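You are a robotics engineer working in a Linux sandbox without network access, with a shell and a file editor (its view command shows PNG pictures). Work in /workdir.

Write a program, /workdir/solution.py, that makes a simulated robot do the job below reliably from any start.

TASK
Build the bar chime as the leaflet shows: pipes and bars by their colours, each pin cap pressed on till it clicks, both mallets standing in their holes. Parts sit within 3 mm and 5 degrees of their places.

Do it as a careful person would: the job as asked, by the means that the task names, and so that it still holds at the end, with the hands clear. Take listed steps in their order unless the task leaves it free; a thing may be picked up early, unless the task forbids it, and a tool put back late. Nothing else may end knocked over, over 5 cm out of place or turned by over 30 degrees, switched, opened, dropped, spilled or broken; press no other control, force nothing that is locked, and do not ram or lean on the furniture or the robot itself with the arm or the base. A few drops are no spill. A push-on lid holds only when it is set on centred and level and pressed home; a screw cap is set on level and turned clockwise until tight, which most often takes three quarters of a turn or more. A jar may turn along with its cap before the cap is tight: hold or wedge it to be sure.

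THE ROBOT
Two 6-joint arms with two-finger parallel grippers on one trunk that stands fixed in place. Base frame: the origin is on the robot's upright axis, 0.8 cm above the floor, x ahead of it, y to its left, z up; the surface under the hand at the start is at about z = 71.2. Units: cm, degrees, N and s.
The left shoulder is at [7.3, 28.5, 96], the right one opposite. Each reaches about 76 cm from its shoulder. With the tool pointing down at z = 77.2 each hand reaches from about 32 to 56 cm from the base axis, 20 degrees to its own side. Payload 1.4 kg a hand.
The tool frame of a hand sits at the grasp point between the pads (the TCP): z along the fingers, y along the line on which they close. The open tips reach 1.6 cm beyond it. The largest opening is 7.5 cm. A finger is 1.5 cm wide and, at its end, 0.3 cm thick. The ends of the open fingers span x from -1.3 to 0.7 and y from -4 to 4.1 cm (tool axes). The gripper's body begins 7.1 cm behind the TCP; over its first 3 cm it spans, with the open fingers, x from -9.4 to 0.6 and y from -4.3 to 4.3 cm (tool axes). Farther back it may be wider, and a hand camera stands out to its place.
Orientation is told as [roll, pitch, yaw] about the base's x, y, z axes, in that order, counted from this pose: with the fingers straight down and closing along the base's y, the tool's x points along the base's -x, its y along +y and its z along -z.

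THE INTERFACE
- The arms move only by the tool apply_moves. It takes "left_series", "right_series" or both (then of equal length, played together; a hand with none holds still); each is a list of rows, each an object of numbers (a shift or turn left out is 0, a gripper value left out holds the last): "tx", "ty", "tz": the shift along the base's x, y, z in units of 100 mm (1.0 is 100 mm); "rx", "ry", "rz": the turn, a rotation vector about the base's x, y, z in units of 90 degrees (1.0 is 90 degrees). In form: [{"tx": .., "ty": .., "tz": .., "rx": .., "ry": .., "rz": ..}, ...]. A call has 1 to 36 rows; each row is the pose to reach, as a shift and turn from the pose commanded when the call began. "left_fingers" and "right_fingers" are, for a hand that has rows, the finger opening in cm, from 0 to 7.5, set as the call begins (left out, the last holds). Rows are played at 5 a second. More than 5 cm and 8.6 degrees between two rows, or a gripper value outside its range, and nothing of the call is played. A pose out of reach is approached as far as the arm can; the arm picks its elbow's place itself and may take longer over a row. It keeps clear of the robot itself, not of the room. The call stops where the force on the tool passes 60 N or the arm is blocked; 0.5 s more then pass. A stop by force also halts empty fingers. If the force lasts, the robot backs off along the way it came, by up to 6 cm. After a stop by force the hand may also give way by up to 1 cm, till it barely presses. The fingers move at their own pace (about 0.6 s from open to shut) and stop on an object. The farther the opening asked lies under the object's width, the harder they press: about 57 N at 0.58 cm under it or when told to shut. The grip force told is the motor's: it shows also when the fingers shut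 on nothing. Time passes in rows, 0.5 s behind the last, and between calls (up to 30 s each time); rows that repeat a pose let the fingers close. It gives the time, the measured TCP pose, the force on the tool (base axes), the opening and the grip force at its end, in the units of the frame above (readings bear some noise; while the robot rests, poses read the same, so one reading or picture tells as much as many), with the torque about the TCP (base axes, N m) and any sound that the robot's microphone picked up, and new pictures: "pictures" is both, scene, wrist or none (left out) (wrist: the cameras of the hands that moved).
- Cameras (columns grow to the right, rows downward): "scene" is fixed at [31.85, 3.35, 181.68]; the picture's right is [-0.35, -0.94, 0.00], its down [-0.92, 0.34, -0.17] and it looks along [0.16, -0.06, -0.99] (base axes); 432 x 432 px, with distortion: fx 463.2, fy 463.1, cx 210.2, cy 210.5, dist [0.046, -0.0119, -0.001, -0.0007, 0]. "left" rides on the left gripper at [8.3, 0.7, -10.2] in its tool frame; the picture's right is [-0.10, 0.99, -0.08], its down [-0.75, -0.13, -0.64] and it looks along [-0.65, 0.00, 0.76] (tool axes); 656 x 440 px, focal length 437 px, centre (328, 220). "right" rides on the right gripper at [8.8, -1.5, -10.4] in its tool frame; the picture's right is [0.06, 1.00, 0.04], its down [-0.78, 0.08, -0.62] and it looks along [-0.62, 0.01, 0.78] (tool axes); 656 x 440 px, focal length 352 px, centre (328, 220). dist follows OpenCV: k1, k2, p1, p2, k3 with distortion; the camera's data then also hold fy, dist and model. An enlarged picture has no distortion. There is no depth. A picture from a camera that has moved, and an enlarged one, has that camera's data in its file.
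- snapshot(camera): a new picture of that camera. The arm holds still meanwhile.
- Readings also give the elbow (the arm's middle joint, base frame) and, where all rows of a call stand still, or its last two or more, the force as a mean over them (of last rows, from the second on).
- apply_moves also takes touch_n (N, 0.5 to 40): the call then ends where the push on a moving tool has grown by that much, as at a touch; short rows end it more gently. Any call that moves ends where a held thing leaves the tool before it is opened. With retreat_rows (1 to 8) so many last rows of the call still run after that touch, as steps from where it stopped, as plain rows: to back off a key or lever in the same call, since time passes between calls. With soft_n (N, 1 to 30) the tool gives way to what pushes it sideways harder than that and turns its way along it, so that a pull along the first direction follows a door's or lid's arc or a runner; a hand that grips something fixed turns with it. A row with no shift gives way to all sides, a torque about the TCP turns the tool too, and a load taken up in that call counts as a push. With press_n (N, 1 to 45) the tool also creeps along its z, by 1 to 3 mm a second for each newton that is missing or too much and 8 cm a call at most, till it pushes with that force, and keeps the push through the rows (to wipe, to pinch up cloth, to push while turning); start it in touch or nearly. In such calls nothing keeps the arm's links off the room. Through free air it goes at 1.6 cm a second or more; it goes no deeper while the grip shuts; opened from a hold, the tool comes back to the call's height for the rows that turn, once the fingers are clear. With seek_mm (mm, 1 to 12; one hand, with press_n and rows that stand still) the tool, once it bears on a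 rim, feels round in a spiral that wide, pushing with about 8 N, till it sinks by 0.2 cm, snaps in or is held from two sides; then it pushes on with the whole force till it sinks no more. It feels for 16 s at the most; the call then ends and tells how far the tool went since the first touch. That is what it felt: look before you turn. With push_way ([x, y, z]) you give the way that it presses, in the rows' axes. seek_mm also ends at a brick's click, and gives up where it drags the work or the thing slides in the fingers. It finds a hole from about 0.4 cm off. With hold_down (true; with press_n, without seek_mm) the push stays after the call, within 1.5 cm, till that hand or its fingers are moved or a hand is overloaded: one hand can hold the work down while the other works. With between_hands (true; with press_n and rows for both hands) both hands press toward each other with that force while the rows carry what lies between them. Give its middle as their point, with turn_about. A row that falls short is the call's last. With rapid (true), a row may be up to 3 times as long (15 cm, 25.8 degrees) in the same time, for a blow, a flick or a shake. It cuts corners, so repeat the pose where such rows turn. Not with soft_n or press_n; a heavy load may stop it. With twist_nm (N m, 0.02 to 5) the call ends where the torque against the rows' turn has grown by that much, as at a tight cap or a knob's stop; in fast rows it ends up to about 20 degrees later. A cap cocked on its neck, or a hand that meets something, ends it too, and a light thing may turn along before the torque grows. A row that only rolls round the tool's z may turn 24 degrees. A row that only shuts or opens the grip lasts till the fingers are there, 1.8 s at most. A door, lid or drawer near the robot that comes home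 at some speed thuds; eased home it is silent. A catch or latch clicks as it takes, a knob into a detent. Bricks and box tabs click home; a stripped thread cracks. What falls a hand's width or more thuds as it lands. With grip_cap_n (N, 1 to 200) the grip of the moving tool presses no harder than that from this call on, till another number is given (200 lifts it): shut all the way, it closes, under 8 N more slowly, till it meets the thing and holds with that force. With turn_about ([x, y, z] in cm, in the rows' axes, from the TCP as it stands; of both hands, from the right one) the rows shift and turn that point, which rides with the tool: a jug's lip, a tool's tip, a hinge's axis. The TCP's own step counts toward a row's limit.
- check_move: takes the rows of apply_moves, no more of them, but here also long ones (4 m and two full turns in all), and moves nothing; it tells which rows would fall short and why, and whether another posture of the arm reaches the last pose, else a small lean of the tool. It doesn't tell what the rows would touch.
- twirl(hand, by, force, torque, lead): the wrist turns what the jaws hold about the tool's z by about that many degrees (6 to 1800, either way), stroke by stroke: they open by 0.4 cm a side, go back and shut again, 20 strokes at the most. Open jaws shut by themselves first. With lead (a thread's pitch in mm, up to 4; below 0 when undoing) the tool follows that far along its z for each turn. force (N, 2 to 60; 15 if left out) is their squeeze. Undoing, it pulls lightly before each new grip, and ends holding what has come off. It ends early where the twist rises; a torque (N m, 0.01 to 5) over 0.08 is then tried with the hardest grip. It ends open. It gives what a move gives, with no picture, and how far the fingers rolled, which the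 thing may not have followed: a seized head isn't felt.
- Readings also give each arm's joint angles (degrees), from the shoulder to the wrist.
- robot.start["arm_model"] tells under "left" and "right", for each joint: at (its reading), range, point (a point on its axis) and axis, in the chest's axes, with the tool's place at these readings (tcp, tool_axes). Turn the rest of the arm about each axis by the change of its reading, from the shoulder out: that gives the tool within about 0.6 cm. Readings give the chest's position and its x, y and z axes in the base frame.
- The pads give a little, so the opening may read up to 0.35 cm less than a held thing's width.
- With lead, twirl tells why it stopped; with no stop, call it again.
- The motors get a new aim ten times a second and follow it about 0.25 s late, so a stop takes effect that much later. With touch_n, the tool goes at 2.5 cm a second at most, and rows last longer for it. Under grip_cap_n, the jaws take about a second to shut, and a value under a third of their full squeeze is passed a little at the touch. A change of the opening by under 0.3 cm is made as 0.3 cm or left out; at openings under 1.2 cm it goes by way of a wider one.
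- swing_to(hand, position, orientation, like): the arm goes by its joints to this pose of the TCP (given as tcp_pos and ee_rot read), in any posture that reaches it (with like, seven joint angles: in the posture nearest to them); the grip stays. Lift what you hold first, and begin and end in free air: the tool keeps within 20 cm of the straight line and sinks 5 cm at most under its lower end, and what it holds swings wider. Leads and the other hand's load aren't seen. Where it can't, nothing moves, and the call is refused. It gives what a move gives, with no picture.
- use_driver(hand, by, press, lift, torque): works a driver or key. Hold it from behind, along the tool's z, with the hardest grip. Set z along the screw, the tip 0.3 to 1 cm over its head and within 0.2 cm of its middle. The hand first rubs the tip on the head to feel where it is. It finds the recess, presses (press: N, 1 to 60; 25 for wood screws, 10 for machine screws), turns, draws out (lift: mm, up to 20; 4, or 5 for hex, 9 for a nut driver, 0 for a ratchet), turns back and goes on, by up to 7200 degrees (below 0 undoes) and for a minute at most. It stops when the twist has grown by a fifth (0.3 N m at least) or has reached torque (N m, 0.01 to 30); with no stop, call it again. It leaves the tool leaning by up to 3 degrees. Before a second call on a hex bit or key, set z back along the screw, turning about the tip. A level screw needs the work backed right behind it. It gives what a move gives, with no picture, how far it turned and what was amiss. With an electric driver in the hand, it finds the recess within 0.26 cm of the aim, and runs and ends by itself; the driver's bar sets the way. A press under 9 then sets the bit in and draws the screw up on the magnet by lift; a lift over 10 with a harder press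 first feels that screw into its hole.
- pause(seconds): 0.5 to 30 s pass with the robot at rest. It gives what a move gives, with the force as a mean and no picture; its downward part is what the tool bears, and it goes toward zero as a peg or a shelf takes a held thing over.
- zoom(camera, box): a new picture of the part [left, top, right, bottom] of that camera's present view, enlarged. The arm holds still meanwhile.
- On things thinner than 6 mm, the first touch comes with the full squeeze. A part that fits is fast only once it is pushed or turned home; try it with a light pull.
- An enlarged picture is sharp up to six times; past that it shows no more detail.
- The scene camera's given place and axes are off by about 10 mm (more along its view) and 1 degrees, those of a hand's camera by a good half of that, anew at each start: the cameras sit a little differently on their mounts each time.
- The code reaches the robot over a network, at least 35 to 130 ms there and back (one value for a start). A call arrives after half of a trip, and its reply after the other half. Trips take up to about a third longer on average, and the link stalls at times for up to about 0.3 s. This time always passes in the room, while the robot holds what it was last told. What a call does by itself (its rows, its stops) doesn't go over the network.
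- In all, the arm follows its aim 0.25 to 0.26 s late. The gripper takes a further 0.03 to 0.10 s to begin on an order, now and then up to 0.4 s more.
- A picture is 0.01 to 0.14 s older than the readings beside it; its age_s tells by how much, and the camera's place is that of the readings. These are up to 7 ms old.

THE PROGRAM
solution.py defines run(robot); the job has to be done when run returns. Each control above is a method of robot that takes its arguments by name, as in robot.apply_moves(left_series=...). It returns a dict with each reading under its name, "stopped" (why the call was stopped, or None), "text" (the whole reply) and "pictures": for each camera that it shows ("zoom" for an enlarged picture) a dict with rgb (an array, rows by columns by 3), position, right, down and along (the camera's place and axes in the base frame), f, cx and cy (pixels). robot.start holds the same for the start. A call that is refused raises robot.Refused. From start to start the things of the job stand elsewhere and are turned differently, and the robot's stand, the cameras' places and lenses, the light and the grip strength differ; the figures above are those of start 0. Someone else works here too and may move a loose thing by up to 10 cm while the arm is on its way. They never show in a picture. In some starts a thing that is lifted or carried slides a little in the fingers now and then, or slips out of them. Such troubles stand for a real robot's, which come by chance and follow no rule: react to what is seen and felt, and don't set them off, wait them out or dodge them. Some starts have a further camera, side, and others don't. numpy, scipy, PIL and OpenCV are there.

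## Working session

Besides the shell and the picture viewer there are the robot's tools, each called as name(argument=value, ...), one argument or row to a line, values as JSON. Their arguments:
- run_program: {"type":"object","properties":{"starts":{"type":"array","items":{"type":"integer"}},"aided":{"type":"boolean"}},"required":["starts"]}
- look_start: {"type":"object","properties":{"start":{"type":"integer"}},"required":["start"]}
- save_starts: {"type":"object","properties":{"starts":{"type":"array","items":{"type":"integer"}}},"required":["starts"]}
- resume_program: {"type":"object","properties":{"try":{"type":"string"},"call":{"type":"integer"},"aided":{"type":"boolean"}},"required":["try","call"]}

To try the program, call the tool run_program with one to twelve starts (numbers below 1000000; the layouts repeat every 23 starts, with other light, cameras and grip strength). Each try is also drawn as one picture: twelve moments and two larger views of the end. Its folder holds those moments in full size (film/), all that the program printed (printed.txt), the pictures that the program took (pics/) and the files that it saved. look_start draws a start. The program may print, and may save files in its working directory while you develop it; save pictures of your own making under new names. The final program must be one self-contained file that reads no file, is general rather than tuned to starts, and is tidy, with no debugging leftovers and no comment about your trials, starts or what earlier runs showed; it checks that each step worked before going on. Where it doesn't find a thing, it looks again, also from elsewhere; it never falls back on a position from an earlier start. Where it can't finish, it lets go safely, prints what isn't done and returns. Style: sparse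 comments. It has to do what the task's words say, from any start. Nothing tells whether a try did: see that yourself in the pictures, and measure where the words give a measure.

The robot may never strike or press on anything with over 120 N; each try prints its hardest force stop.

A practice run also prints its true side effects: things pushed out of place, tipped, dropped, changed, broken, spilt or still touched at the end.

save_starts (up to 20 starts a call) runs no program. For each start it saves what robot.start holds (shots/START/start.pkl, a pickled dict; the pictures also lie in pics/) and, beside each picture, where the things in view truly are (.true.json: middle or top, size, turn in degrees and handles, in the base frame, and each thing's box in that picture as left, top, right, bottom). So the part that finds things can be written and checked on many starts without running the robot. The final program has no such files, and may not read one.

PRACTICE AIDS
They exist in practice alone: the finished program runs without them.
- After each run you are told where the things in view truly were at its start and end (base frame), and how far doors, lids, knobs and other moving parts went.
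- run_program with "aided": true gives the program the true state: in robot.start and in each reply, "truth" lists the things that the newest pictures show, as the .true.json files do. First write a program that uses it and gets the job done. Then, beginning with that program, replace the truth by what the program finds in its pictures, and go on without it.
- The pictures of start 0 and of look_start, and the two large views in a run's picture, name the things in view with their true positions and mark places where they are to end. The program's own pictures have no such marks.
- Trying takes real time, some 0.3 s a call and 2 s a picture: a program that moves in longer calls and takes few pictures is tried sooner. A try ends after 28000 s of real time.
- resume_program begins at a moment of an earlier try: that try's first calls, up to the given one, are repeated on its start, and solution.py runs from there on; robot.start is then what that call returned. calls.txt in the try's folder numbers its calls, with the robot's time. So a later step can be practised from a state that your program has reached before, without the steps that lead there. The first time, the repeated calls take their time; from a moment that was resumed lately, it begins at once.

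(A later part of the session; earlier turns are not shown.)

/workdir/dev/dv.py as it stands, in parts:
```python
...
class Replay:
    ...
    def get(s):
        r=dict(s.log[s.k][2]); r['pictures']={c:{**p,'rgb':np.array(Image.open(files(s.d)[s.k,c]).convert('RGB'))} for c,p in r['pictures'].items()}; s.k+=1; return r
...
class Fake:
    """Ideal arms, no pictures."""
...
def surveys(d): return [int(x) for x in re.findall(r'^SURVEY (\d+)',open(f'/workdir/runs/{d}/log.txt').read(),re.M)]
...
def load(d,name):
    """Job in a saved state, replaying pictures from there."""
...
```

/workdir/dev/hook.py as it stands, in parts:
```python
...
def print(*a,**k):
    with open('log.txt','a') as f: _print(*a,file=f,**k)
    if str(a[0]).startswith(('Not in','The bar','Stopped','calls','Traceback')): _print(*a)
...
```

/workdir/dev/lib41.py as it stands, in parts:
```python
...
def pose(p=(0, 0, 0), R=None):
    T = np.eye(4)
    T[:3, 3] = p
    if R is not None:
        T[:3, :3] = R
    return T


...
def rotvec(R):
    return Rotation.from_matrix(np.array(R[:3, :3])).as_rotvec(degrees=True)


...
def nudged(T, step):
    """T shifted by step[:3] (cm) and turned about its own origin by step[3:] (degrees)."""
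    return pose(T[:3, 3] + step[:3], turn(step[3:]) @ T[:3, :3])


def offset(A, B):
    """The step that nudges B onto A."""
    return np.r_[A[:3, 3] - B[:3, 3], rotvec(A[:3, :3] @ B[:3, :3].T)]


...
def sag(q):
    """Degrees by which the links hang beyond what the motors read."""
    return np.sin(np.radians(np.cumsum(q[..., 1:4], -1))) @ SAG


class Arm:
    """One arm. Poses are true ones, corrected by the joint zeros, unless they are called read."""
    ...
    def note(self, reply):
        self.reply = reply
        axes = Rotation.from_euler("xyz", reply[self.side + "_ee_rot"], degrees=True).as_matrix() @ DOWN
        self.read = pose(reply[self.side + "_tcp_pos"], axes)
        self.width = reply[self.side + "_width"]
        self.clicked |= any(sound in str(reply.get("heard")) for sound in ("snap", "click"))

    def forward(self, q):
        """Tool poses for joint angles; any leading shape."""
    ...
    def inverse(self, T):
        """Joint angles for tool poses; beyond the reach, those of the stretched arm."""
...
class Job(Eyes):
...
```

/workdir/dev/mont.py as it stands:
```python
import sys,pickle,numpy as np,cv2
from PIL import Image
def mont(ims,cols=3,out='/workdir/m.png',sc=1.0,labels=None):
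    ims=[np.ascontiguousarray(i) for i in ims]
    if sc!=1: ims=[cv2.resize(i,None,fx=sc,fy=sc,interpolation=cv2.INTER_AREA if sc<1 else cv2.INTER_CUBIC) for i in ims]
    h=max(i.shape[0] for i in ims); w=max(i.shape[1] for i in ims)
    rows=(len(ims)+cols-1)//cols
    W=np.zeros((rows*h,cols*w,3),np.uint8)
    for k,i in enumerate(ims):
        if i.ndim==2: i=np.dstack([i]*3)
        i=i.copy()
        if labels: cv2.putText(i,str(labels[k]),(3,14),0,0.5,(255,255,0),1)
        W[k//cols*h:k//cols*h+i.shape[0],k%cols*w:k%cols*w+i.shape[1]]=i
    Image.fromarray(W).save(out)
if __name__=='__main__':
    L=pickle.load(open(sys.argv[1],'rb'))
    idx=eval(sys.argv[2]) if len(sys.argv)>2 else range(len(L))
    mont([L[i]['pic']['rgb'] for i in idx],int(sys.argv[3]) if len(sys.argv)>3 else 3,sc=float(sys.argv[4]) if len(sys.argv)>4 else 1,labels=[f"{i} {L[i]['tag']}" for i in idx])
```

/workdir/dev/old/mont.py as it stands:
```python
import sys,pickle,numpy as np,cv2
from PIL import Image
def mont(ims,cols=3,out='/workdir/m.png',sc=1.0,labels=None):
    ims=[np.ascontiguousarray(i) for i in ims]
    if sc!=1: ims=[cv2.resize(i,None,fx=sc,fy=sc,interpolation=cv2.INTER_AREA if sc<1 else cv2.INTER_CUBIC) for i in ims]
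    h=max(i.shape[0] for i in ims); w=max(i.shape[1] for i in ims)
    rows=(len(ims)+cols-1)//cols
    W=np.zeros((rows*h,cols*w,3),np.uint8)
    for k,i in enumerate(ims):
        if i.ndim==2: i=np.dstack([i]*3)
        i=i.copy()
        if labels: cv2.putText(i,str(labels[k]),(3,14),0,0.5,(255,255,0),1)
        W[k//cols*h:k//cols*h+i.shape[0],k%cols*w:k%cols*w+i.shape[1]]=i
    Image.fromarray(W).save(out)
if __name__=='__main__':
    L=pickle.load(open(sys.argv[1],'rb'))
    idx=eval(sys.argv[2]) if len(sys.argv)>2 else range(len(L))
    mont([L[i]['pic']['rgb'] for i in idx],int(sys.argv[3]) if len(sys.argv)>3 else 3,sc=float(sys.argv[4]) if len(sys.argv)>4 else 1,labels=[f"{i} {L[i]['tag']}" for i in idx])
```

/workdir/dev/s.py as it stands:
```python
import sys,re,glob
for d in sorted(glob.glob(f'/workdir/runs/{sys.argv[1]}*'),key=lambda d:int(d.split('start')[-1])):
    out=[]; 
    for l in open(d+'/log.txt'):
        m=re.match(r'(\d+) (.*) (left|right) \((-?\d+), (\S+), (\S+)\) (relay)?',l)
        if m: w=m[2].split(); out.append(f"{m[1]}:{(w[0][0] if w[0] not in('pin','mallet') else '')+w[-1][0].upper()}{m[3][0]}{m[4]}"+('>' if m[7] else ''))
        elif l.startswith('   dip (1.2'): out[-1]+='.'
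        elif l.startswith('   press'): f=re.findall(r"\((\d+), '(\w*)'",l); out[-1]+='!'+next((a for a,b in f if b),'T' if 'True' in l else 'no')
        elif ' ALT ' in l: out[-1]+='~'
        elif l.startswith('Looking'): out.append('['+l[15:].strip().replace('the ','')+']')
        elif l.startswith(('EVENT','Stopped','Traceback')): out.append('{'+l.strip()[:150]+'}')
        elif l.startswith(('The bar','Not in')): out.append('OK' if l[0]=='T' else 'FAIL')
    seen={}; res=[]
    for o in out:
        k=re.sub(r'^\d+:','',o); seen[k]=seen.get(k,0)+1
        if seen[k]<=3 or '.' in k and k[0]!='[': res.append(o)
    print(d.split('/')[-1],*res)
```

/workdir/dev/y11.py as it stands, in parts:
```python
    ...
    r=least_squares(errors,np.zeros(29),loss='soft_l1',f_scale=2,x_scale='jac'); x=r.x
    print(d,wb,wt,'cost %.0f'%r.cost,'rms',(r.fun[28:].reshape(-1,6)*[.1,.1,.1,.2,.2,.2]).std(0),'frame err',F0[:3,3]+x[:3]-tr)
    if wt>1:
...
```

run_program(
  starts=[16,17],
)

```text
start 16: the program ran to its end; ended at 1330 s after 694 calls; force stops 0; side effects: none; picture: runs/042_start16/film.png
truly, at the start (base frame, cm): red collared pipe middle [45.9, -31.4, 76.8], turned -72.0 degrees; red tone bar middle [37.3, 28.9, 74.5], turned -80.0 degrees; orange collared pipe middle [42.7, -24.9, 76.4], turned 62.0 degrees; orange tone bar middle [35.5, 39.7, 74.5], turned -80.0 degrees; yellow collared pipe middle [44.1, -19.4, 76.0], turned -55.0 degrees; yellow tone bar middle [38.3, 23.6, 74.5], turned -80.0 degrees; green collared pipe middle [50.9, -13.5, 75.5], turned 131.0 degrees; green tone bar middle [36.4, 34.3, 74.5], turned -80.0 degrees; blue collared pipe middle [50.7, -30.5, 75.2], turned 21.0 degrees; blue tone bar middle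 [35.5, 2.9, 74.5], turned -170.0 degrees; purple collared pipe middle [53.9, -21.8, 74.9], turned -172.0 degrees; purple tone bar middle [39.9, 4.3, 74.5], turned -175.0 degrees; chime mallet middle [57.6, -17.3, 81.7], turned -80.0 degrees; chime mallet middle [59.0, -25.6, 81.7], turned -80.0 degrees; pin cap middle [34.4, -7.4, 73.8], turned 146.0 degrees; pin cap middle [31.7, -18.2, 72.5], turned 73.0 degrees
truly, at the end (base frame, cm): red collared pipe middle [52.9, 16.1, 78.4], turned -34.0 degrees; red tone bar middle [52.8, 16.1, 82.8], turned -80.0 degrees; orange collared pipe middle [53.6, 12.2, 78.8], turned 116.0 degrees; orange tone bar middle [53.5, 12.2, 82.8], turned -80.0 degrees; yellow collared pipe middle [54.2, 8.1, 79.2], turned -41.0 degrees; yellow tone bar middle [54.2, 8.1, 82.8], turned -81.0 degrees; green collared pipe middle [55.0, 4.1, 79.7], turned -176.0 degrees; green tone bar middle [54.8, 4.2, 82.8], turned -81.0 degrees; blue collared pipe middle [55.6, 0.1, 79.9], turned 76.0 degrees; blue tone bar middle [55.5, 0.2, 82.8], turned 100.0 degrees; purple collared pipe middle [56.3, -3.8, 80.3], turned -150.0 degrees; purple tone bar middle [56.2, -3.8, 82.8], turned 100.0 degrees; chime mallet middle [57.2, 20.2, 86.6], turned -50.0 degrees; chime mallet middle [61.5, -6.3, 86.6], turned -65.0 degrees; pin cap middle [47.8, 15.3, 83.9], turned -178.0 degrees; pin cap middle [49.7, 7.4, 83.9], turned 110.0 degrees
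The bar chime is built.
calls 695 real 1697 cpu 122 MB 334

start 17: the program ran to its end; ended at 2178 s after 1150 calls; force stops 0; side effects: chime mallet2 is still touched; picture: runs/042_start17/film.png
truly, at the start (base frame, cm): red collared pipe middle [41.9, -11.8, 77.7], turned 16.0 degrees; red tone bar middle [33.0, 34.0, 75.4], turned -76.0 degrees; orange collared pipe middle [50.8, -10.6, 77.2], turned 71.0 degrees; orange tone bar middle [30.3, 44.4, 75.4], turned -76.0 degrees; yellow collared pipe middle [53.3, -16.5, 76.9], turned -120.0 degrees; yellow tone bar middle [34.3, 28.7, 75.4], turned -76.0 degrees; green collared pipe middle [45.0, -17.9, 76.4], turned 146.0 degrees; green tone bar middle [31.6, 39.2, 75.4], turned -76.0 degrees; blue collared pipe middle [51.3, -26.7, 76.1], turned -2.0 degrees; blue tone bar middle [38.6, 9.6, 75.4], turned 14.0 degrees; purple collared pipe middle [47.7, -22.4, 75.7], turned -128.0 degrees; purple tone bar middle [32.2, 10.3, 75.4], turned -166.0 degrees; chime mallet middle [56.4, -9.8, 82.5], turned -76.0 degrees; chime mallet middle [58.4, -17.9, 82.5], turned -76.0 degrees; pin cap middle [28.5, -9.4, 73.4], turned 62.0 degrees; pin cap middle [32.9, -11.8, 73.4], turned 8.0 degrees
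truly, at the end (base frame, cm): red collared pipe middle [49.2, 22.5, 79.2], turned 43.0 degrees; red tone bar middle [49.2, 22.5, 83.6], turned -76.0 degrees; orange collared pipe middle [50.3, 18.6, 79.7], turned 53.0 degrees; orange tone bar middle [50.1, 18.7, 83.6], turned -76.0 degrees; yellow collared pipe middle [51.2, 14.8, 80.0], turned -79.0 degrees; yellow tone bar middle [51.1, 14.8, 83.6], turned -76.0 degrees; green collared pipe middle [52.2, 10.9, 80.5], turned 142.0 degrees; green tone bar middle [52.1, 10.9, 83.6], turned -76.0 degrees; blue collared pipe middle [53.1, 6.9, 80.8], turned 66.0 degrees; blue tone bar middle [53.0, 6.9, 83.6], turned -75.0 degrees; purple collared pipe middle [54.1, 3.1, 81.1], turned -80.0 degrees; purple tone bar middle [54.0, 3.1, 83.6], turned 105.0 degrees; chime mallet middle [53.1, 26.9, 87.3], turned -34.0 degrees; chime mallet middle [58.9, 1.7, 90.1], turned -60.0 degrees; pin cap middle [44.2, 21.3, 84.7], turned 101.0 degrees; pin cap middle [45.5, 17.5, 84.7], turned 149.0 degrees
Traceback (most recent call last):
  File "solution.py", line 2116, in run
    try: main(REC)
         ~~~~^^^^^
  File "solution.py", line 2194, in main
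    _run(robot)
    ~~~~^^^^^^^
  File "solution.py", line 2080, in run
    job.build()
    ~~~~~~~~~^^
  File "solution.py", line 2056, in build
    self.place_next(look_first=k == 0)
    ~~~~~~~~~~~~~~~^^^^^^^^^^^^^^^^^^^
  File "solution.py", line 2045, in place_next
    if self.advance():
       ~~~~~~~~~~~~^^
  File "solution.py", line 2153, in <lambda>
    old=getattr(cls,name); setattr(cls,name,lambda *a,**k:f(old,*a,**k))
                                                          ~^^^^^^^^^^^^
  File "solution.py", line 2192, in _
    REC.save(); return old(J)
                       ~~~^^^
  File "solution.py", line 2016, in advance
    self.fit(move, part)
    ~~~~~~~~^^^^^^^^^^^^
  File "solution.py", line 1947, in fit
    home = raised(self.insert(arm, seat), part.drop - part.entry)
                  ~~~~~~~~~~~^^^^^^^^^^^
  File "solution.py", line 1895, in insert
    arm.glide(pose(-skid) @ raised(T, end - 0.4), 0.3)  # frees a part wedged against the far side
    ~~~~~~~~~^^^^^^^^^^^^^^^^^^^^^^^^^^^^^^^^^^^^^^^^^
  File "solution.py", line 956, in glide
    self.run(self.line(self.true(self.aim), T, pace))
    ~~~~~~~~^^^^^^^^^^^^^^^^^^^^^^^^^^^^^^^^^^^^^^^^^
  File "solution.py", line 945, in run
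    stopped = self.play(rows, fingers, **options)
  File "solution.py", line 904, in play
    self.note(self.robot.apply_moves(**{self.side + "_series": rows}, **options))
              ~~~~~~~~~~~~~~~~~~~~~~^^^^^^^^^^^^^^^^^^^^^^^^^^^^^^^^^^^^^^^^^^^^
  File "solution.py", line 2105, in f
    if len(s.log)>LIMIT: raise RuntimeError('dev call limit')
                         ^^^^^^^^^^^^^^^^^^^^^^^^^^^^^^^^^^^^
RuntimeError: dev call limit

calls 1151 real 3084 cpu 249 MB 283
```

```bash
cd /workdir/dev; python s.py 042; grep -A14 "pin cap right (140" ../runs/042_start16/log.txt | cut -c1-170
```

```text
042_start16 62:rPr52. 87:oPr45. 109:yPl39. 132:gPr39. 155:bPr32. 177:pPr39. 214:rBl10. 236:oBl18. 258:yBl18. 280:gBl25. 302:bBr25. 325:pBr25. 362:Cl10.!24 383:Cl32.!24 405:Cl18.!no.!38 436:Cr25.!24 461:Cr25.!no.!38 493:Cr140> 506:Cl52..!24 554:Ml70.. 627:Mr50. OK
042_start17 59:rPl25. 81:oPl39. 103:yPr45. 126:gPl39. 149:bPr39~. 172:pPr32~.~~.~~.~~.~ 229:rBl10. 251:oBl10. 273:yBl10. 295:gBl18. 317:bBr32.~.. 359:pBr25~...~.~...~.~.~..~..~ [purple bar doesn't go in.] 504:pBr25..~.~~.~ 567:Cl0.!24 588:Cl18 [pin cap is not in fingers.] 606:Cl0.!24 627:Cl32.!24 648:Cr32.!no.!38 681:Cr25~.~.~.~!24 719:Cr25.!no.!38 762:Ml50. 851:Mr50.........~~~~~~~ [a mallet doesn't stand upright.] 1117:Mr50.. {Traceback (most recent call last):}
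493 pin cap right (140, 0, 1.4) relay 937.1
   dip (2.4, -0.15) [-0.09  0.13  0.01] [-0.06  0.05  0.47]
   moved [0.09 0.16 0.49] width -0.1 hold [-0.21  0.    0.26  0.   -0.08  0.  ]
   dip (1.8, -0.25) [ 0.07 -0.04 -0.05] [0.23 0.11 0.5 ]
506 pin cap left (52, 0, 1.4)  986.1
   dip (2.4, -0.15) [ 0.01 -0.01 -0.12] [0.14 0.04 0.25]
   moved [ 0.14 -0.04  0.18] width -0.1 hold [ 0.02  0.    0.13  0.    0.16 -0.  ]
   dip (2.6, 1.5) [ 0.04  0.01 -0.04] [0.13 0.02 0.3 ]
   sight 520  [0.9, 0.24, 0.6, 0.62] foot [ 0.26 -0.22  1.74] lean [ 3.2 -2. ] dhold [ 0.  -0.  -0.2 -0.   4.4  0.8] lag [0.13 0.01 0.29]
   dip (1.2, np.float64(-0.95)) [-0.01  0.04 -0.2 ] [ 0.29 -0.27  0.95]
   sight 524  [0.96, 0.91, 0.8, 0.66] foot [-0.3   0.05  0.  ] lean [-3.6  3.5] dhold [-0.1  0.   0.1  0.6 -3.8 -1.1] lag [ 0.3  -0.3   0.97]
   sight 527  [0.99, 0.91, 0.77, 0.64] foot [-0.21  0.07 -0.09] lean [-4.9  4.7] dhold [-0.  -0.  -0.  -0.1  0.  -0.1] lag [ 0.85 -0.73  1.26]
   dip (2.6, 1.5) [ 0.09 -0.06 -0.01] [ 0.06 -0.05  0.26]
   sight 531  [0.97, 0.88, 0.79, 0.63] foot [-0.55  0.31  1.76] lean [-2.   2.1] dhold [ 0.   0.  -0.  -0.1  0.5  0.3] lag [ 0.06 -0.05  0.26]
   dip (1.2, np.float64(-0.95)) [ 0.12  0.01 -0.06] [ 0.15 -0.06  0.4 ]
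```

```bash
cd /workdir/dev; L=../runs/042_start17/log.txt; for n in 172 359 681 851; do grep -A17 "^$n " $L | grep -v "dip (" | sed 's/dhold.*lag/lag/' | cut -c1-150; done; ls ../runs/042_start17/o*.jpg | sed 's/.*\/o//; s/.jpg//' | tr '\n' ' '
```

```text
172 purple pipe right (32, 0, 0.8)  333.0
   moved [-0.58 -0.13 -0.08] width -0.15 hold [ 0.19  0.    0.05  0.    0.29 -0.  ]
   sight 185 ALT [0.77, 0.68, 0.23, 0.77] foot [-0.93 -0.69  1.58] lean [1.7 2.6] lag [0.04 0.03 0.2 ]
   sight 189 ALT [0.83, 0.8, 0.58, 0.74] foot [-0.31  0.84  0.01] lean [-1.1 -2.2] lag [0.28 0.03 0.52]
   sight 193 ALT [0.82, 0.62, 0.54, 0.78] foot [-0.7   0.79  2.08] lean [-0.4 -1.6] lag [-0.05  0.09  0.16]
   sight 197 ALT [0.84, 0.64, 0.19, 0.76] foot [ 0.65 -0.68 -0.91] lean [-0.2  0.4] lag [0.12 0.1  0.4 ]
   sight 201 ALT [0.79, 0.69, 0.24, 0.76] foot [ 0.57 -1.08  1.22] lean [-0.3  1.8] lag [-0.03 -0.05  0.2 ]
   sight 205 ALT [0.85, 0.75, 0.78, 0.75] foot [-0.39  0.82  0.03] lean [-0.5 -2.1] lag [0.12 0.06 0.51]
   sight 209 ALT [0.82, 0.66, 0.53, 0.77] foot [-0.67  0.72  2.  ] lean [ 0.2 -2. ] lag [-0.08  0.04  0.11]
359 purple bar right (25, -2, 1.1)  696.1
   moved [-0.45  0.33  0.09] width -0.09 hold [ 0.09  0.   -0.12  0.    0.09  0.  ]
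   sight 372 ALT [0.59, 0.91, 0.46, 0.83] foot [-1.82  0.01  1.08] lean [1.4 0.9] lag [-0.28 -0.19 -0.53]
   sight 376  [0.74, 0.63, 0.5, 0.83] foot [0.91 0.74 0.15] lean [-1.5 -0.8] lag [0.2  0.32 0.99]
   sight 380  [0.83, 0.6, 0.48, 0.82] foot [0.12 0.34 1.53] lean [0.4 0.5] lag [-0.37 -0.11 -0.53]
   sight 384  [0.94, 0.64, 0.56, 0.84] foot [ 0.5   0.08 -0.33] lean [-0.7 -0.6] lag [0.26 0.2  0.57]
   sight 388  [0.83, 0.58, 0.47, 0.84] foot [ 0.13 -0.02  1.68] lean [0.6 0.5] lag [-0.17 -0.08 -0.4 ]
   sight 392 ALT [0.85, 0.97, 0.62, 0.84] foot [-0.16 -0.18  0.07] lean [-0.8 -0.7] lag [0.16 0.21 1.01]
   sight 395  [0.8, 0.92, 0.51, 0.84] foot [-0.03 -0.25  0.1 ] lean [-1.6 -1.4] lag [0.49 0.5  1.42]
   sight 399  [0.85, 0.6, 0.48, 0.82] foot [-0.16 -0.24  1.77] lean [0.7 0.3] lag [-0.27 -0.02 -0.17]
681 pin cap right (25, 0, 1.15)  1352.9
   moved [-0.59  0.11  0.24] width -0.17 hold [0.14 0.   0.01 0.   0.24 0.  ]
   sight 695 ALT [0.88, 0.66, 0.67, 0.8] foot [-1.36  0.29  1.64] lean [2.7 2. ] lag [-0.19 -0.03 -0.04]
   sight 699  [0.79, 1.0, 0.73, 0.8] foot [ 0.43 -0.06  0.07] lean [-1.  -1.1] lag [-0.    0.16  0.87]
   sight 703 ALT [0.8, 0.97, 0.69, 0.81] foot [ 0.12 -0.16  1.45] lean [-0.5 -0.4] lag [-0.06 -0.05 -0.03]
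   sight 707  [0.78, 0.14, 0.39, 0.75] foot [ 0.62  0.06 -0.5 ] lean [ 1.3 -0.5] lag [-0.06  0.1   0.3 ]
   sight 711 ALT [0.79, 0.97, 0.71, 0.82] foot [-0.21  0.01  1.6 ] lean [ 0.5 -0.4] lag [-0.18  0.11 -0.06]
   sight 715 ALT [0.85, 0.94, 0.7, 0.83] foot [ 0.04 -0.02 -0.41] lean [ 0.2 -0.8] lag [-0.14  0.23  0.45]
   press r 28 [(24, 'snap', '')] True
719 pin cap right (25, 0, 1.15)  1461.8
851 mallet right (50, 0, 0.5)  1704.0
   moved [-0.45 -0.14 -0.3 ] width -0.21 hold [ 0.2   0.    0.1   0.    0.32 -0.  ]
   sight 865  [1.0, 1.0, 0.0, 0.79, 0.28] foot [0.02 0.54 1.42] lean [-1.  -1.3] lag [-0.18  0.11 -0.13]
   sight 870  [0.97, 0.97, 0.0, 0.77, 0.25] foot [ 0.12 -0.31 -0.21] lean [0.4 0.7] lag [0.22 0.35 0.49]
   sight 875  [0.98, 0.95, 0.0, 0.78, 0.28] foot [-0.6  -0.52  1.34] lean [1.6 1.6] lag [-0.3   0.21 -0.33]
   sight 880  [0.95, 1.0, 0.4, 0.8, 0.28] foot [ 0.32  0.06 -0.21] lean [0.  0.1] lag [0.13 0.3  0.41]
   sight 884  [1.0, 0.98, 0.14, 0.81, 0.76] foot [ 0.14  0.14 -0.16] lean [-0.9 -0.4] lag [0.65 0.75 0.77]
   sight 889  [0.98, 0.97, 0.0, 0.78, 0.26] foot [-0.55 -0.28  1.5 ] lean [1.7 0.7] lag [-0.31 -0.08 -0.26]
   sight 894  [1.0, 1.0, 0.57, 0.78, 0.23] foot [ 0.55 -0.22 -0.17] lean [-0.5 -0. ] lag [0.02 0.24 0.37]
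   sight 899  [1.0, 1.0, 0.2, 0.76, 0.43] foot [-0.04 -0.3   1.43] lean [1.  0.5] lag [-0.2   0.04 -0.32]
072 076 081 094 098 1009 1019 1029 103 1039 1049 1059 1069 1079 1089 1099 1106 1131 1136 1140 1145 1150 117 121 126 140 144 149 163 167 172 185 189 193 197 201 205 209 213 218 242 246 251 264 268 273 286 290 295 308 312 317 331 335 339 343 347 351 354 359 372 376 380 384 388 392 395 399 403 406 410 414 417 421 425 429 433 436 440 444 448 452 456 460 464 468 472 476 480 484 487 517 521 525 529 532 536 540 543 547 551 556 580 584 619 623 640 644 662 666 677 695 699 703 707 711 715 732 736 747 776 781 785 794 804 814 824 834 844 851 865 870 875 880 884 889 894 899 904 908 913 918 922 927 932 937 942 947 952 956 961 966 970 979 989 999 
```

```bash
cd /workdir/dev; python - <<'E'
from dv import *
ims=[np.array(Image.open(f'/workdir/runs/042_start17/o{n}.jpg')) for n in (185,380,875)]
mont(ims,1,sc=.85)
S=pickle.load(open('/workdir/runs/042_start17/st_172.pkl','rb'))
st=pickle.load(open('/workdir/runs/042_start17/start.pkl','rb'))
class R: start=st
for a,side in zip(S['arms'],('left','right')): print(side,a[0],offset(a[1],Arm(R,side).mount),st['pictures'][side]['f'],st['pictures'][side].get('dist'))
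print(S['F'][:3,3],rotvec(S['F']),S['s'],list(st['pictures']))
E
```

```text
left [ 1.86 -0.61 -0.17  1.7  -0.35  0.06] [ 0.27 -0.15  0.23 -0.4  -0.32 -0.5 ] 401.1 None
right [-1.24 -0.33  0.76  7.05  1.74 -1.33] [ 0.35 -0.24  0.37 -0.27  0.37 -0.07] 399.3 None
[50.32 11.07 81.76] [ 0.    0.   11.87] 0.9799599852053846 ['scene', 'right', 'left', 'side']
```

View /workdir/m.png

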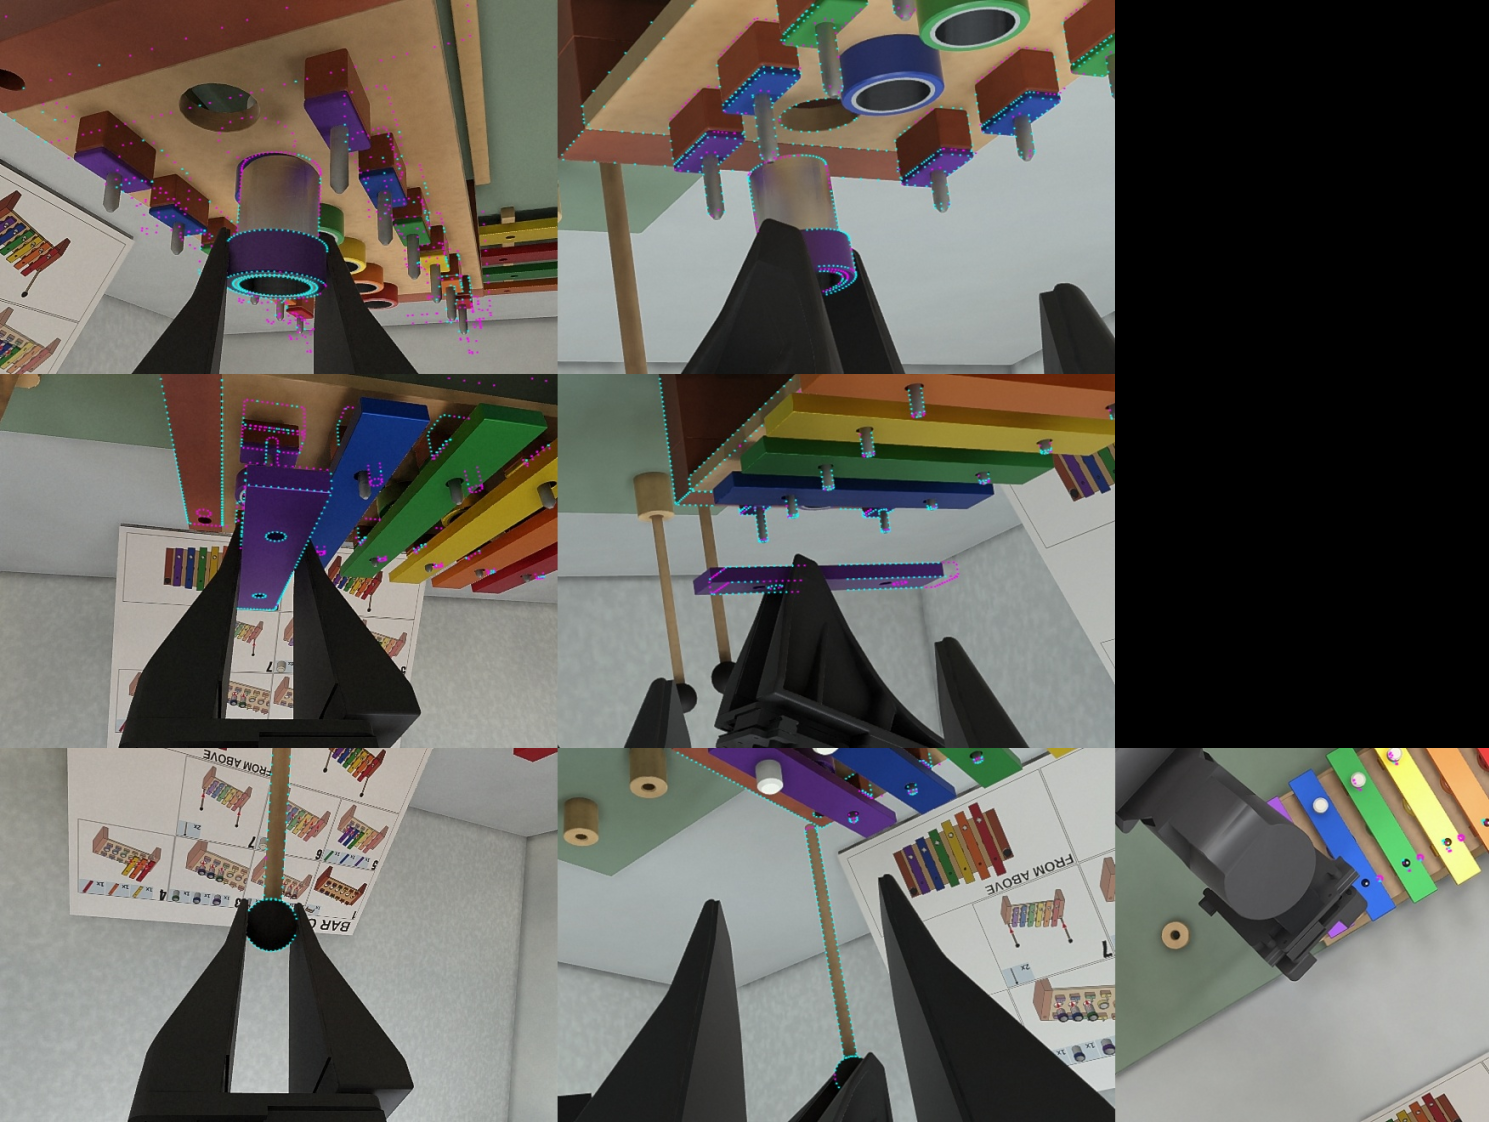

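```bash
cd /workdir/dev; cat y4.py y10.py; ls cal_*.pkl
```

```text
from dv import *
import scipy.optimize as so
for d in sys.argv[1:]:
    R=Replay('/workdir/runs/'+d.replace('_','_start')); J=Job(R); S=[]
    o=J.sight_frame
    def sf(a):
        r=o(a); S.extend(r); return r
    J.sight_frame=sf
    def ls(f,x0,**k):
        r=so.least_squares(f,x0,**k); ls.r=r; return r
    lib.least_squares=ls
    for a in J.arms: a.fold()
    J.find_bench(); rough=J.bench; J.calibrate(); r=ls.r
    print(d,'x',r.x); C=np.linalg.inv(r.jac.T@r.jac); print('sd',np.sqrt(np.diag(C)))
    for (a,q,seen),e in zip(S,r.fun[13:].reshape(-1,6)): print(a.side,q.round(),'dist %.0f'%np.linalg.norm(seen[:3,3]),e*[.1,.1,.1,.2,.2,.2])
    pickle.dump(([(J.arms.index(a),q,s) for a,q,s in S],rough.T,rough.s,[a.mount for a in J.arms]),open(f'cal_{d}.pkl','wb'))
from dv import *
TR={'032_29':[(42.4,37.2),(44.6,33.7),(47,30.3),(49.2,26.8),(51.6,23.3),(53.8,19.7),84.3],
'032_31':[(54.3,17.3),(54.5,13),(54.8,8.8),(55.2,4.6),(55.4,.3),(55.6,-4),82.6],
'032_33':[(51.5,24.2),(51.9,20),(52.2,15.9),(52.55,11.7),(53,7.5),(53.3,3.4),83.2],
'032_34':[(46.3,26.4),(48.3,22.9),(50.5,19.5),(52.5,16.1),(54.5,12.6),(56.6,9.1),82.0],
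'032_47':[(43.9,34.7),(47,31.7),(49.9,28.7),(52.9,25.6),(56,22.6),(58.9,19.6),82.5],
'032_49':[(54.6,24.1),(54.8,20.1),(55.1,16.1),(55.3,12.1),(55.6,8.1),(55.9,4.1),82.1]}
A=Job(Fake(0)).arms
for d,t in TR.items():
    S,F0,s0,M=pickle.load(open(f'cal_{d}.pkl','rb')); P=np.array(t[:6]); st=pickle.load(open(f"/workdir/runs/{d.replace('_','_start')}/start.pkl",'rb'))
    def errors(x):
        frame=nudged(F0,np.r_[x[:3],0,0,x[3]]); out=[x[5:17]/2.5,x[4:5]/.05,x[17:]/3,(frame[:3,3]-np.r_[P.mean(0),t[6]-1.856*s0])/.02]
        for k,q,seen in S:
            z=x[5:17].reshape(2,6)[k]; T=pose(x[17:].reshape(2,3)[k])@A[k].forward(q+z+sag(q))@M[k]@pose(seen[:3,3]*(1+x[4]),seen[:3,:3]); out.append(offset(T,frame)/[.1,.1,.1,.2,.2,.2])
        return np.concatenate(out)
    r=least_squares(errors,np.zeros(23),loss='soft_l1',f_scale=2); x=r.x; sd=np.sqrt(np.diag(np.linalg.inv(r.jac.T@r.jac)))
    print(d,'rms',(r.fun[22:].reshape(-1,6)*[.1,.1,.1,.2,.2,.2]).std(0),'s',s0*(1+x[4]))
    for k in (0,1):
        z=x[5:17].reshape(2,6)[k]; q=np.delete(st[A[k].side+'_joint angles'],2)
        print('   ',z,'shift',x[17:].reshape(2,3)[k],'sd',sd[17:].reshape(2,3)[k],'home err',offset(A[k].forward(q+z),A[k].forward(q))[:3],q.round())
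cal_028_23.pkl
cal_028_25.pkl
cal_028_27.pkl
cal_028_28.pkl
cal_028_30.pkl
cal_028_32.pkl
cal_032_29.pkl
cal_032_31.pkl
cal_032_33.pkl
cal_032_34.pkl
cal_032_47.pkl
cal_032_49.pkl
```

```bash
cd /workdir/dev; python y4.py 042_17 042_16; python - <<'E'
from dv import *
st=pickle.load(open('/workdir/runs/042_start17/start.pkl','rb')); s0=pickle.load(open('/workdir/shots/0/start.pkl','rb'))
for s in (st,s0):
    print(s['chest position'],s['chest axes'])
    m=s['arm_model']['right']; print(m['at'],np.array(m['point']).tolist(),m['tcp'])
for d in sorted(glob.glob('/workdir/runs/03[59]*')+glob.glob('/workdir/runs/04[02]*')):
    n=surveys(d.split('/')[-1])[0]; S=pickle.load(open(f'{d}/st_{n}.pkl','rb')); print(d[-12:],S['arms'][0][0].round(1),S['arms'][1][0].round(1))
E
```

```text
042_17 x [-1.49 -0.54  1.16 -1.96 -0.03  1.86 -0.61 -0.17  1.7  -0.35  0.06 -1.24 -0.33  0.76  7.05  1.74 -1.33]
sd [0.1  0.11 0.19 0.15 0.   0.15 0.19 0.39 0.42 0.06 0.13 0.12 0.22 0.5  0.47 0.07 0.14]
left [ 21.   9.  92.  63.  86. -15.] dist 36 [-0.01  0.11 -0.06 -0.24  0.17  0.03]
left [ -3. -12. 138.  23.  58. -42.] dist 36 [ 0.02  0.    0.02 -0.21 -0.12 -0.02]
left [-45.  -9. 126.  65.  48. -93.] dist 52 [ 0.04  0.02 -0.08  0.09 -0.19 -0.01]
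left [  -6.   35.   74.   76.   61. -103.] dist 33 [-0.21 -0.12 -0.03 -0.39  0.17 -0.17]
left [ 42. -22. 146.  16. 110.  23.] dist 38 [ 0.05  0.03  0.09 -0.15 -0.02  0.05]
left [ 57.  18. 103.  61. 133.  94.] dist 36 [ 0.12 -0.04  0.1  -0.15 -0.04 -0.18]
left [ 16.  38.  60.  81.  91. 112.] dist 25 [-0.06  0.1  -0.09 -0.16  0.21 -0.02]
right [43. 15. 95. 39. 88. -4.] dist 39 [-0.38  0.07 -0.11 -0.08  0.15  0.23]
right [ 66.  35.  77.  55. 131.  73.] dist 35 [-0.1   0.12  0.05  0.13 -0.11  0.92]
right [ 60. -19. 136.  25. 114.  28.] dist 50 [ 0.07 -0.19  0.21 -0.37 -0.36 -0.24]
right [  5.  -9. 126.  33.  56. -46.] dist 54 [-0.52  0.04 -0.01  0.03  0.17  0.13]
right [ -4.  29.  80.  68.  47. -87.] dist 54 [ 0.41 -0.04  0.03  0.37  0.03 -0.16]
right [ 34.  47.  48.  70.  83. -25.] dist 36 [ 1.66 -0.14 -0.07  0.21 -0.09 -0.05]
042_16 x [-0.77 -2.    0.26 -3.39  0.01  2.01 -0.69 -0.45  0.05  0.61 -0.34 -2.54 -0.35  0.09  4.97 -1.25  2.43]
sd [0.09 0.1  0.2  0.13 0.   0.13 0.19 0.43 0.45 0.06 0.13 0.11 0.2  0.48 0.47 0.07 0.13]
left [21. 21. 89. 53. 89. -2.] dist 34 [-0.03  0.13 -0.02  0.01  0.15  0.12]
left [ -9.  -9. 134.  27.  55. -48.] dist 44 [ 0.07  0.03 -0.    0.03 -0.15  0.1 ]
left [ 18. -27. 149.  15.  86.  -5.] dist 43 [-0.04 -0.08 -0.07  0.04  0.02 -0.07]
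left [ 48. -13. 139.  21. 120.  39.] dist 40 [ 0.   -0.04  0.01 -0.    0.13  0.12]
left [ 57.  31.  84.  67. 133.  94.] dist 36 [ 0.09 -0.12  0.1  -0.05  0.13 -0.19]
left [ 11.  46.  55.  75.  60. -84.] dist 28 [-0.    0.04 -0.   -0.29  0.17  0.12]
left [ -30.   25.   87.   79.   48. -106.] dist 53 [-0.07 -0.08 -0.06  0.06 -0.42  0.18]
right [ 40.  11. 100.  38.  92.   4.] dist 38 [-0.21  0.07 -0.06 -0.21 -0.03  0.06]
right [ 59.  37.  81.  28. 120.  38.] dist 30 [-0.12  0.    0.01 -0.17 -0.08 -0.07]
right [ 36.  47.  46.  72. 100.  35.] dist 30 [ 0.47 -0.16 -0.05 -0.12  0.06 -0.27]
right [ 62.  42.  65.  68. 133.  85.] dist 33 [ 0.01  0.09  0.11 -0.12 -0.22  0.07]
right [  3. -18. 134.  30.  61. -36.] dist 51 [-0.17  0.05  0.03 -0.07 -0.08  0.02]
right [-11.  18.  96.  59.  48. -80.] dist 51 [-0.   -0.    0.1   0.1  -0.18 -0.13]
right [ 26.  45.  58.  59.  64. -55.] dist 29 [ 0.35  0.03 -0.06  0.15  0.05 -0.11]
[0.01, -0.0, 96.01] [[1.0, -0.0004, 0.0], [0.0004, 1.0, 0.0], [0.0, 0.0, 1.0]]
[25.07, 5.67, 0.0, 93.93, 80.57, 89.62, 25.18] [[6.0, -30.0, -4.09], [7.81, -29.15, 0.0], [7.81, -29.15, 0.0], [10.17, -28.04, 26.27], [32.96, -17.38, 28.1], [36.52, -15.72, 20.69], [32.92, -17.38, 17.17]] [28.45, -17.31, 4.1]
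[-0.01, -0.01, 96.01] [[1.0, 0.0, 0.0], [0.0, 1.0, 0.0], [0.0, 0.0, 1.0]]
[5.96, 0.08, 0.0, 102.35, 77.72, 89.71, 6.03] [[6.0, -30.0, -4.09], [7.99, -29.79, 0.0], [7.99, -29.79, 0.0], [8.03, -29.79, 26.4], [33.11, -27.17, 26.98], [37.02, -26.76, 19.57], [33.08, -27.16, 16.05]] [28.64, -27.09, 2.97]
/035_start46 [ 0.4 -0.7 -0.2 -0.6  3.  -0.2] [-0.3 -0.5 -0.2 -1.4 -2.  -0.8]
/035_start48 [-1.1 -0.4 -1.   1.7 -2.2  1. ] [ 0.4 -0.5 -0.6  0.6  0.9 -2.3]
/035_start50 [ 0.7 -0.3 -0.2  1.   1.4  1. ] [-0.5 -0.2 -0.   2.   0.2 -1.8]
/035_start51 [-1.  -0.4 -0.1  2.4 -2.   2.6] [-0.6 -0.7 -0.2  3.  -0.7 -1. ]
/035_start53 [ 1.5 -0.7 -0.1  1.   1.  -0.9] [-2.1 -0.1  0.5  4.2 -2.4 -2.3]
/035_start54 [-2.4 -0.6 -0.2  0.4 -2.1 -0.9] [ 1.2 -0.8 -0.4 -3.   0.1  2.8]
/035_start55 [-0.3 -0.7  0.2  1.  -1.  -1.5] [-0.7 -0.4  0.2  1.9 -0.5 -1.2]
/035_start57 [-0.1 -0.9  0.   1.4 -1.1  2. ] [-0.1 -0.1 -0.4  3.2  2.1  2.4]
039_start102 [ 0.3 -0.9  0.2 -1.  -0.2 -3. ] [-0.5 -0.4 -0.1  0.4  0.2  2.3]
039_start103 [-0.  -0.8  0.1  1.1 -1.1  2.1] [-0.1 -0.1 -0.1  2.8  1.9  2.3]
/039_start94 [-1.3 -0.7 -0.3  1.4 -2.3  0.9] [ 0.5 -0.5 -0.6  0.5  0.8 -2.3]
/039_start95 [-0.2 -0.7 -0.3 -1.2  0.6 -1.6] [-0.5 -0.3 -0.3 -1.4 -1.2  1.2]
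/039_start96 [ 0.9 -0.3 -0.4  1.2  1.5  1.2] [-0.5 -0.2 -0.1  2.2  0.2 -1.8]
/039_start97 [-0.9 -0.3 -0.1  2.3 -1.9  2.8] [-0.6 -0.7  0.   2.7 -0.6 -1. ]
/039_start98 [-3.  -0.7  0.8  4.1 -2.5 -2.9] [ 2.1 -0.5 -0.2 -0.6  0.2 -1.9]
/039_start99 [ 1.3 -0.8  0.4  0.7  1.  -1. ] [-1.9  0.   0.7  3.7 -2.4 -2.2]
040_start100 [-2.6 -0.5 -0.2  0.4 -2.1 -0.9] [ 1.1 -0.6 -0.6 -3.   0.   2.6]
040_start101 [-0.3 -0.8  0.5  0.8 -1.  -1.4] [-0.6 -0.3  0.1  1.9 -0.3 -1.1]
040_start117 [-1.2 -0.5 -0.5  1.4 -2.2  0.9] [ 0.5 -0.6 -0.6  0.6  0.9 -2.2]
040_start120 [-1.  -0.4 -0.2  2.4 -2.   2.7] [-0.7 -0.5 -0.4  3.1 -0.6 -1.1]
/042_start16 [ 2.  -0.7 -0.5  0.1  0.6 -0.3] [-2.5 -0.4  0.1  5.  -1.3  2.4]
/042_start17 [ 1.9 -0.6 -0.2  1.7 -0.4  0.1] [-1.2 -0.3  0.8  7.   1.7 -1.3]
```

```bash
cd /workdir/dev; cat > z7.py <<'E'
from dv import *
TR={'032_29':[(42.4,37.2),(44.6,33.7),(47,30.3),(49.2,26.8),(51.6,23.3),(53.8,19.7),84.3],
'032_31':[(54.3,17.3),(54.5,13),(54.8,8.8),(55.2,4.6),(55.4,.3),(55.6,-4),82.6],
'032_33':[(51.5,24.2),(51.9,20),(52.2,15.9),(52.55,11.7),(53,7.5),(53.3,3.4),83.2],
'032_34':[(46.3,26.4),(48.3,22.9),(50.5,19.5),(52.5,16.1),(54.5,12.6),(56.6,9.1),82.0],
'032_47':[(43.9,34.7),(47,31.7),(49.9,28.7),(52.9,25.6),(56,22.6),(58.9,19.6),82.5],
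'032_49':[(54.6,24.1),(54.8,20.1),(55.1,16.1),(55.3,12.1),(55.6,8.1),(55.9,4.1),82.1],
'042_16':[(52.85,16.1),(53.55,12.15),(54.2,8.1),(54.9,4.15),(55.55,.15),(56.25,-3.8),82.8],
'042_17':[(49.2,22.5),(50.2,18.65),(51.15,14.8),(52.15,10.9),(53.05,6.9),(54.05,3.1),83.6]}
A=Job(Fake(0)).arms
for d,t in TR.items():
  for form in (0,1):
    S,F0,s0,M=pickle.load(open(f'cal_{d}.pkl','rb')); P=np.array(t[:6]); st=pickle.load(open(f"/workdir/runs/{d.replace('_','_start')}/start.pkl",'rb'))
    yaw=np.degrees(np.arctan2(P[5,0]-P[0,0],P[0,1]-P[5,1]))
    def tool(k,q,x):
        z=x[5:17].reshape(2,6)[k]; sh=pose(x[17:].reshape(2,3)[k])
        if form==0: return sh@A[k].forward(q+z+sag(q))
        q=A[k].inverse(sh@A[k].forward(q)); return A[k].forward(q+z+sag(q))
    def errors(x):
        frame=nudged(F0,np.r_[x[:3],0,0,x[3]]); out=[x[5:17]/2.5,x[4:5]/.05,x[17:]/3,(frame[:3,3]-np.r_[P.mean(0),t[6]-1.856*s0])/.02,[(rotvec(frame)[2]-yaw)/.2]]
        for k,q,seen in S:
            T=tool(k,q,x)@M[k]@pose(seen[:3,3]*(1+x[4]),seen[:3,:3]); out.append(offset(T,frame)/[.1,.1,.1,.2,.2,.2])
        return np.concatenate(out)
    r=least_squares(errors,np.zeros(23),loss='soft_l1',f_scale=2); x=r.x; e=r.fun[23:].reshape(-1,6)*[.1,.1,.1,.2,.2,.2]
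    print(d,form,'rms',e.std(0),'max',abs(e[:,:3]).max().round(2),'s %.3f'%(s0*(1+x[4])),'cost %.0f'%r.cost)
    for k in (0,1)[:2*form]:
        z=x[5:17].reshape(2,6)[k]; q=np.delete(st[A[k].side+'_joint angles'],2); a=A[k]; a.note(st)
        print('   ',z,'shift',x[17:].reshape(2,3)[k],'home err',offset(tool(k,a.inverse(a.read),x),a.read)[:3],'q-IK',(q-a.inverse(a.read)).round(1))
E
python z7.py
```

```text
032_29 0 rms [0.12 0.1  0.05 0.25 0.17 0.13] max 0.24 s 1.021 cost 34
032_29 1 rms [0.09 0.08 0.09 0.29 0.18 0.14] max 0.21 s 1.025 cost 36
    [-0.61 -0.74  0.73  4.31 -2.49 -3.  ] shift [2.18 0.22 0.2 ] home err [0.03 1.08 0.41] q-IK [ 0.   0.1 -0.  -0.  -0.  -0.1]
    [-0.27 -0.1  -0.88 -0.31  0.36 -1.8 ] shift [-0.55  0.06  0.17] home err [-0.4  -0.41  0.26] q-IK [-0.  -0.1 -0.   0.1  0.  -0. ]
032_31 0 rms [0.06 0.07 0.06 0.23 0.13 0.12] max 0.14 s 1.046 cost 24
032_31 1 rms [0.06 0.07 0.06 0.22 0.13 0.13] max 0.15 s 1.046 cost 24
    [-0.68 -0.62 -0.13  0.24 -2.13 -0.81] shift [0.17 0.33 0.22] home err [-0.1   0.39  0.34] q-IK [ 0.  -0.1  0.  -0.  -0.   0. ]
    [-0.45 -0.54 -0.37 -3.08  0.16  2.73] shift [-1.56  0.09  0.37] home err [-0.31 -0.    0.23] q-IK [ 0.1  0.1  0.  -0.   0.1  0.1]
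032_33 0 rms [0.06 0.08 0.07 0.26 0.17 0.13] max 0.17 s 1.026 cost 30
032_33 1 rms [0.06 0.08 0.07 0.25 0.17 0.13] max 0.17 s 1.026 cost 30
    [-0.07 -0.88  0.54 -1.28 -0.2  -3.07] shift [-0.14 -0.11  0.44] home err [-0.04  0.    0.26] q-IK [-0.  -0.1  0.1 -0.  -0.   0.1]
    [-0.44 -0.38 -0.14  0.45  0.19  2.2 ] shift [-0.    0.19  0.2 ] home err [-0.22  0.02  0.14] q-IK [ 0.  -0.1  0.1 -0.   0.   0. ]
032_34 0 rms [0.07 0.09 0.04 0.21 0.1  0.15] max 0.2 s 0.978 cost 25
032_34 1 rms [0.07 0.08 0.04 0.2  0.1  0.15] max 0.18 s 0.978 cost 23
    [-0.68 -0.73  0.22  0.94 -1.14  1.93] shift [0.65 0.08 0.06] home err [0.23 0.4  0.1 ] q-IK [-0. -0. -0.  0. -0. -0.]
    [ 0.45 -0.44 -0.99  4.02  2.09  2.33] shift [ 1.32  0.07 -0.54] home err [ 0.17 -0.75 -0.05] q-IK [ 0. -0.  0.  0. -0.  0.]
032_47 0 rms [0.08 0.08 0.1  0.24 0.16 0.15] max 0.25 s 1.030 cost 36
032_47 1 rms [0.08 0.08 0.11 0.24 0.16 0.16] max 0.26 s 1.031 cost 37
    [ 0.28 -0.92  0.63  0.26  1.09 -1.7 ] shift [ 0.56 -0.19  0.31] home err [0.06 0.25 0.19] q-IK [ 0.1 -0.1  0.  -0.   0.   0.1]
    [-0.94 -0.15 -0.04  1.18 -1.54  1.88] shift [ 0.22 -0.06  0.  ] home err [-0.37  0.42 -0.17] q-IK [-0.1  0.  -0.   0.   0.  -0.1]
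032_49 0 rms [0.08 0.1  0.07 0.24 0.15 0.11] max 0.25 s 0.981 cost 28
032_49 1 rms [0.08 0.1  0.07 0.24 0.15 0.11] max 0.25 s 0.981 cost 29
    [-0.1  -0.69 -0.27 -1.27  0.56 -1.75] shift [-0.54 -0.33  0.23] home err [-0.06 -0.35  0.24] q-IK [ 0.  -0.  -0.1  0.  -0.1 -0.1]
    [-0.46 -0.57 -0.18 -1.24 -1.12  1.38] shift [-0.57 -0.17  0.1 ] home err [-0.19  0.13  0.05] q-IK [-0.1 -0.   0.1 -0.1  0.1 -0.1]
042_16 0 rms [0.12 0.1  0.07 0.11 0.15 0.12] max 0.31 s 0.991 cost 29
042_16 1 rms [0.11 0.11 0.06 0.1  0.14 0.12] max 0.31 s 0.992 cost 27
    [-0.04 -0.51 -0.09 -0.48  0.61 -0.25] shift [-0.22 -0.11  0.4 ] home err [-0.01 -0.02  0.23] q-IK [ 0.1  0.  -0.   0.1  0.   0.1]
    [-0.24 -0.64 -1.66  7.01 -1.13  2.45] shift [ 2.14 -0.4  -0.75] home err [-0.4  -0.09  0.46] q-IK [-0.  -0.1  0.1 -0.  -0.   0.1]
042_17 0 rms [0.4  0.13 0.08 0.22 0.17 0.27] max 1.26 s 0.979 cost 77
042_17 1 rms [0.48 0.09 0.07 0.15 0.15 0.27] max 1.68 s 0.980 cost 75
    [-0.55 -0.55  0.22  1.27 -0.35 -0.05] shift [ 0.62 -0.15  0.18] home err [0.25 0.54 0.1 ] q-IK [-0. -0.  0.  0.  0. -0.]
    [ 0.98 -0.67 -0.48  8.6   2.06 -1.46] shift [ 3.23  0.13 -0.57] home err [-0.01 -1.54  0.42] q-IK [ 0.1  0.1 -0.1  0.1 -0.   0.1]
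```

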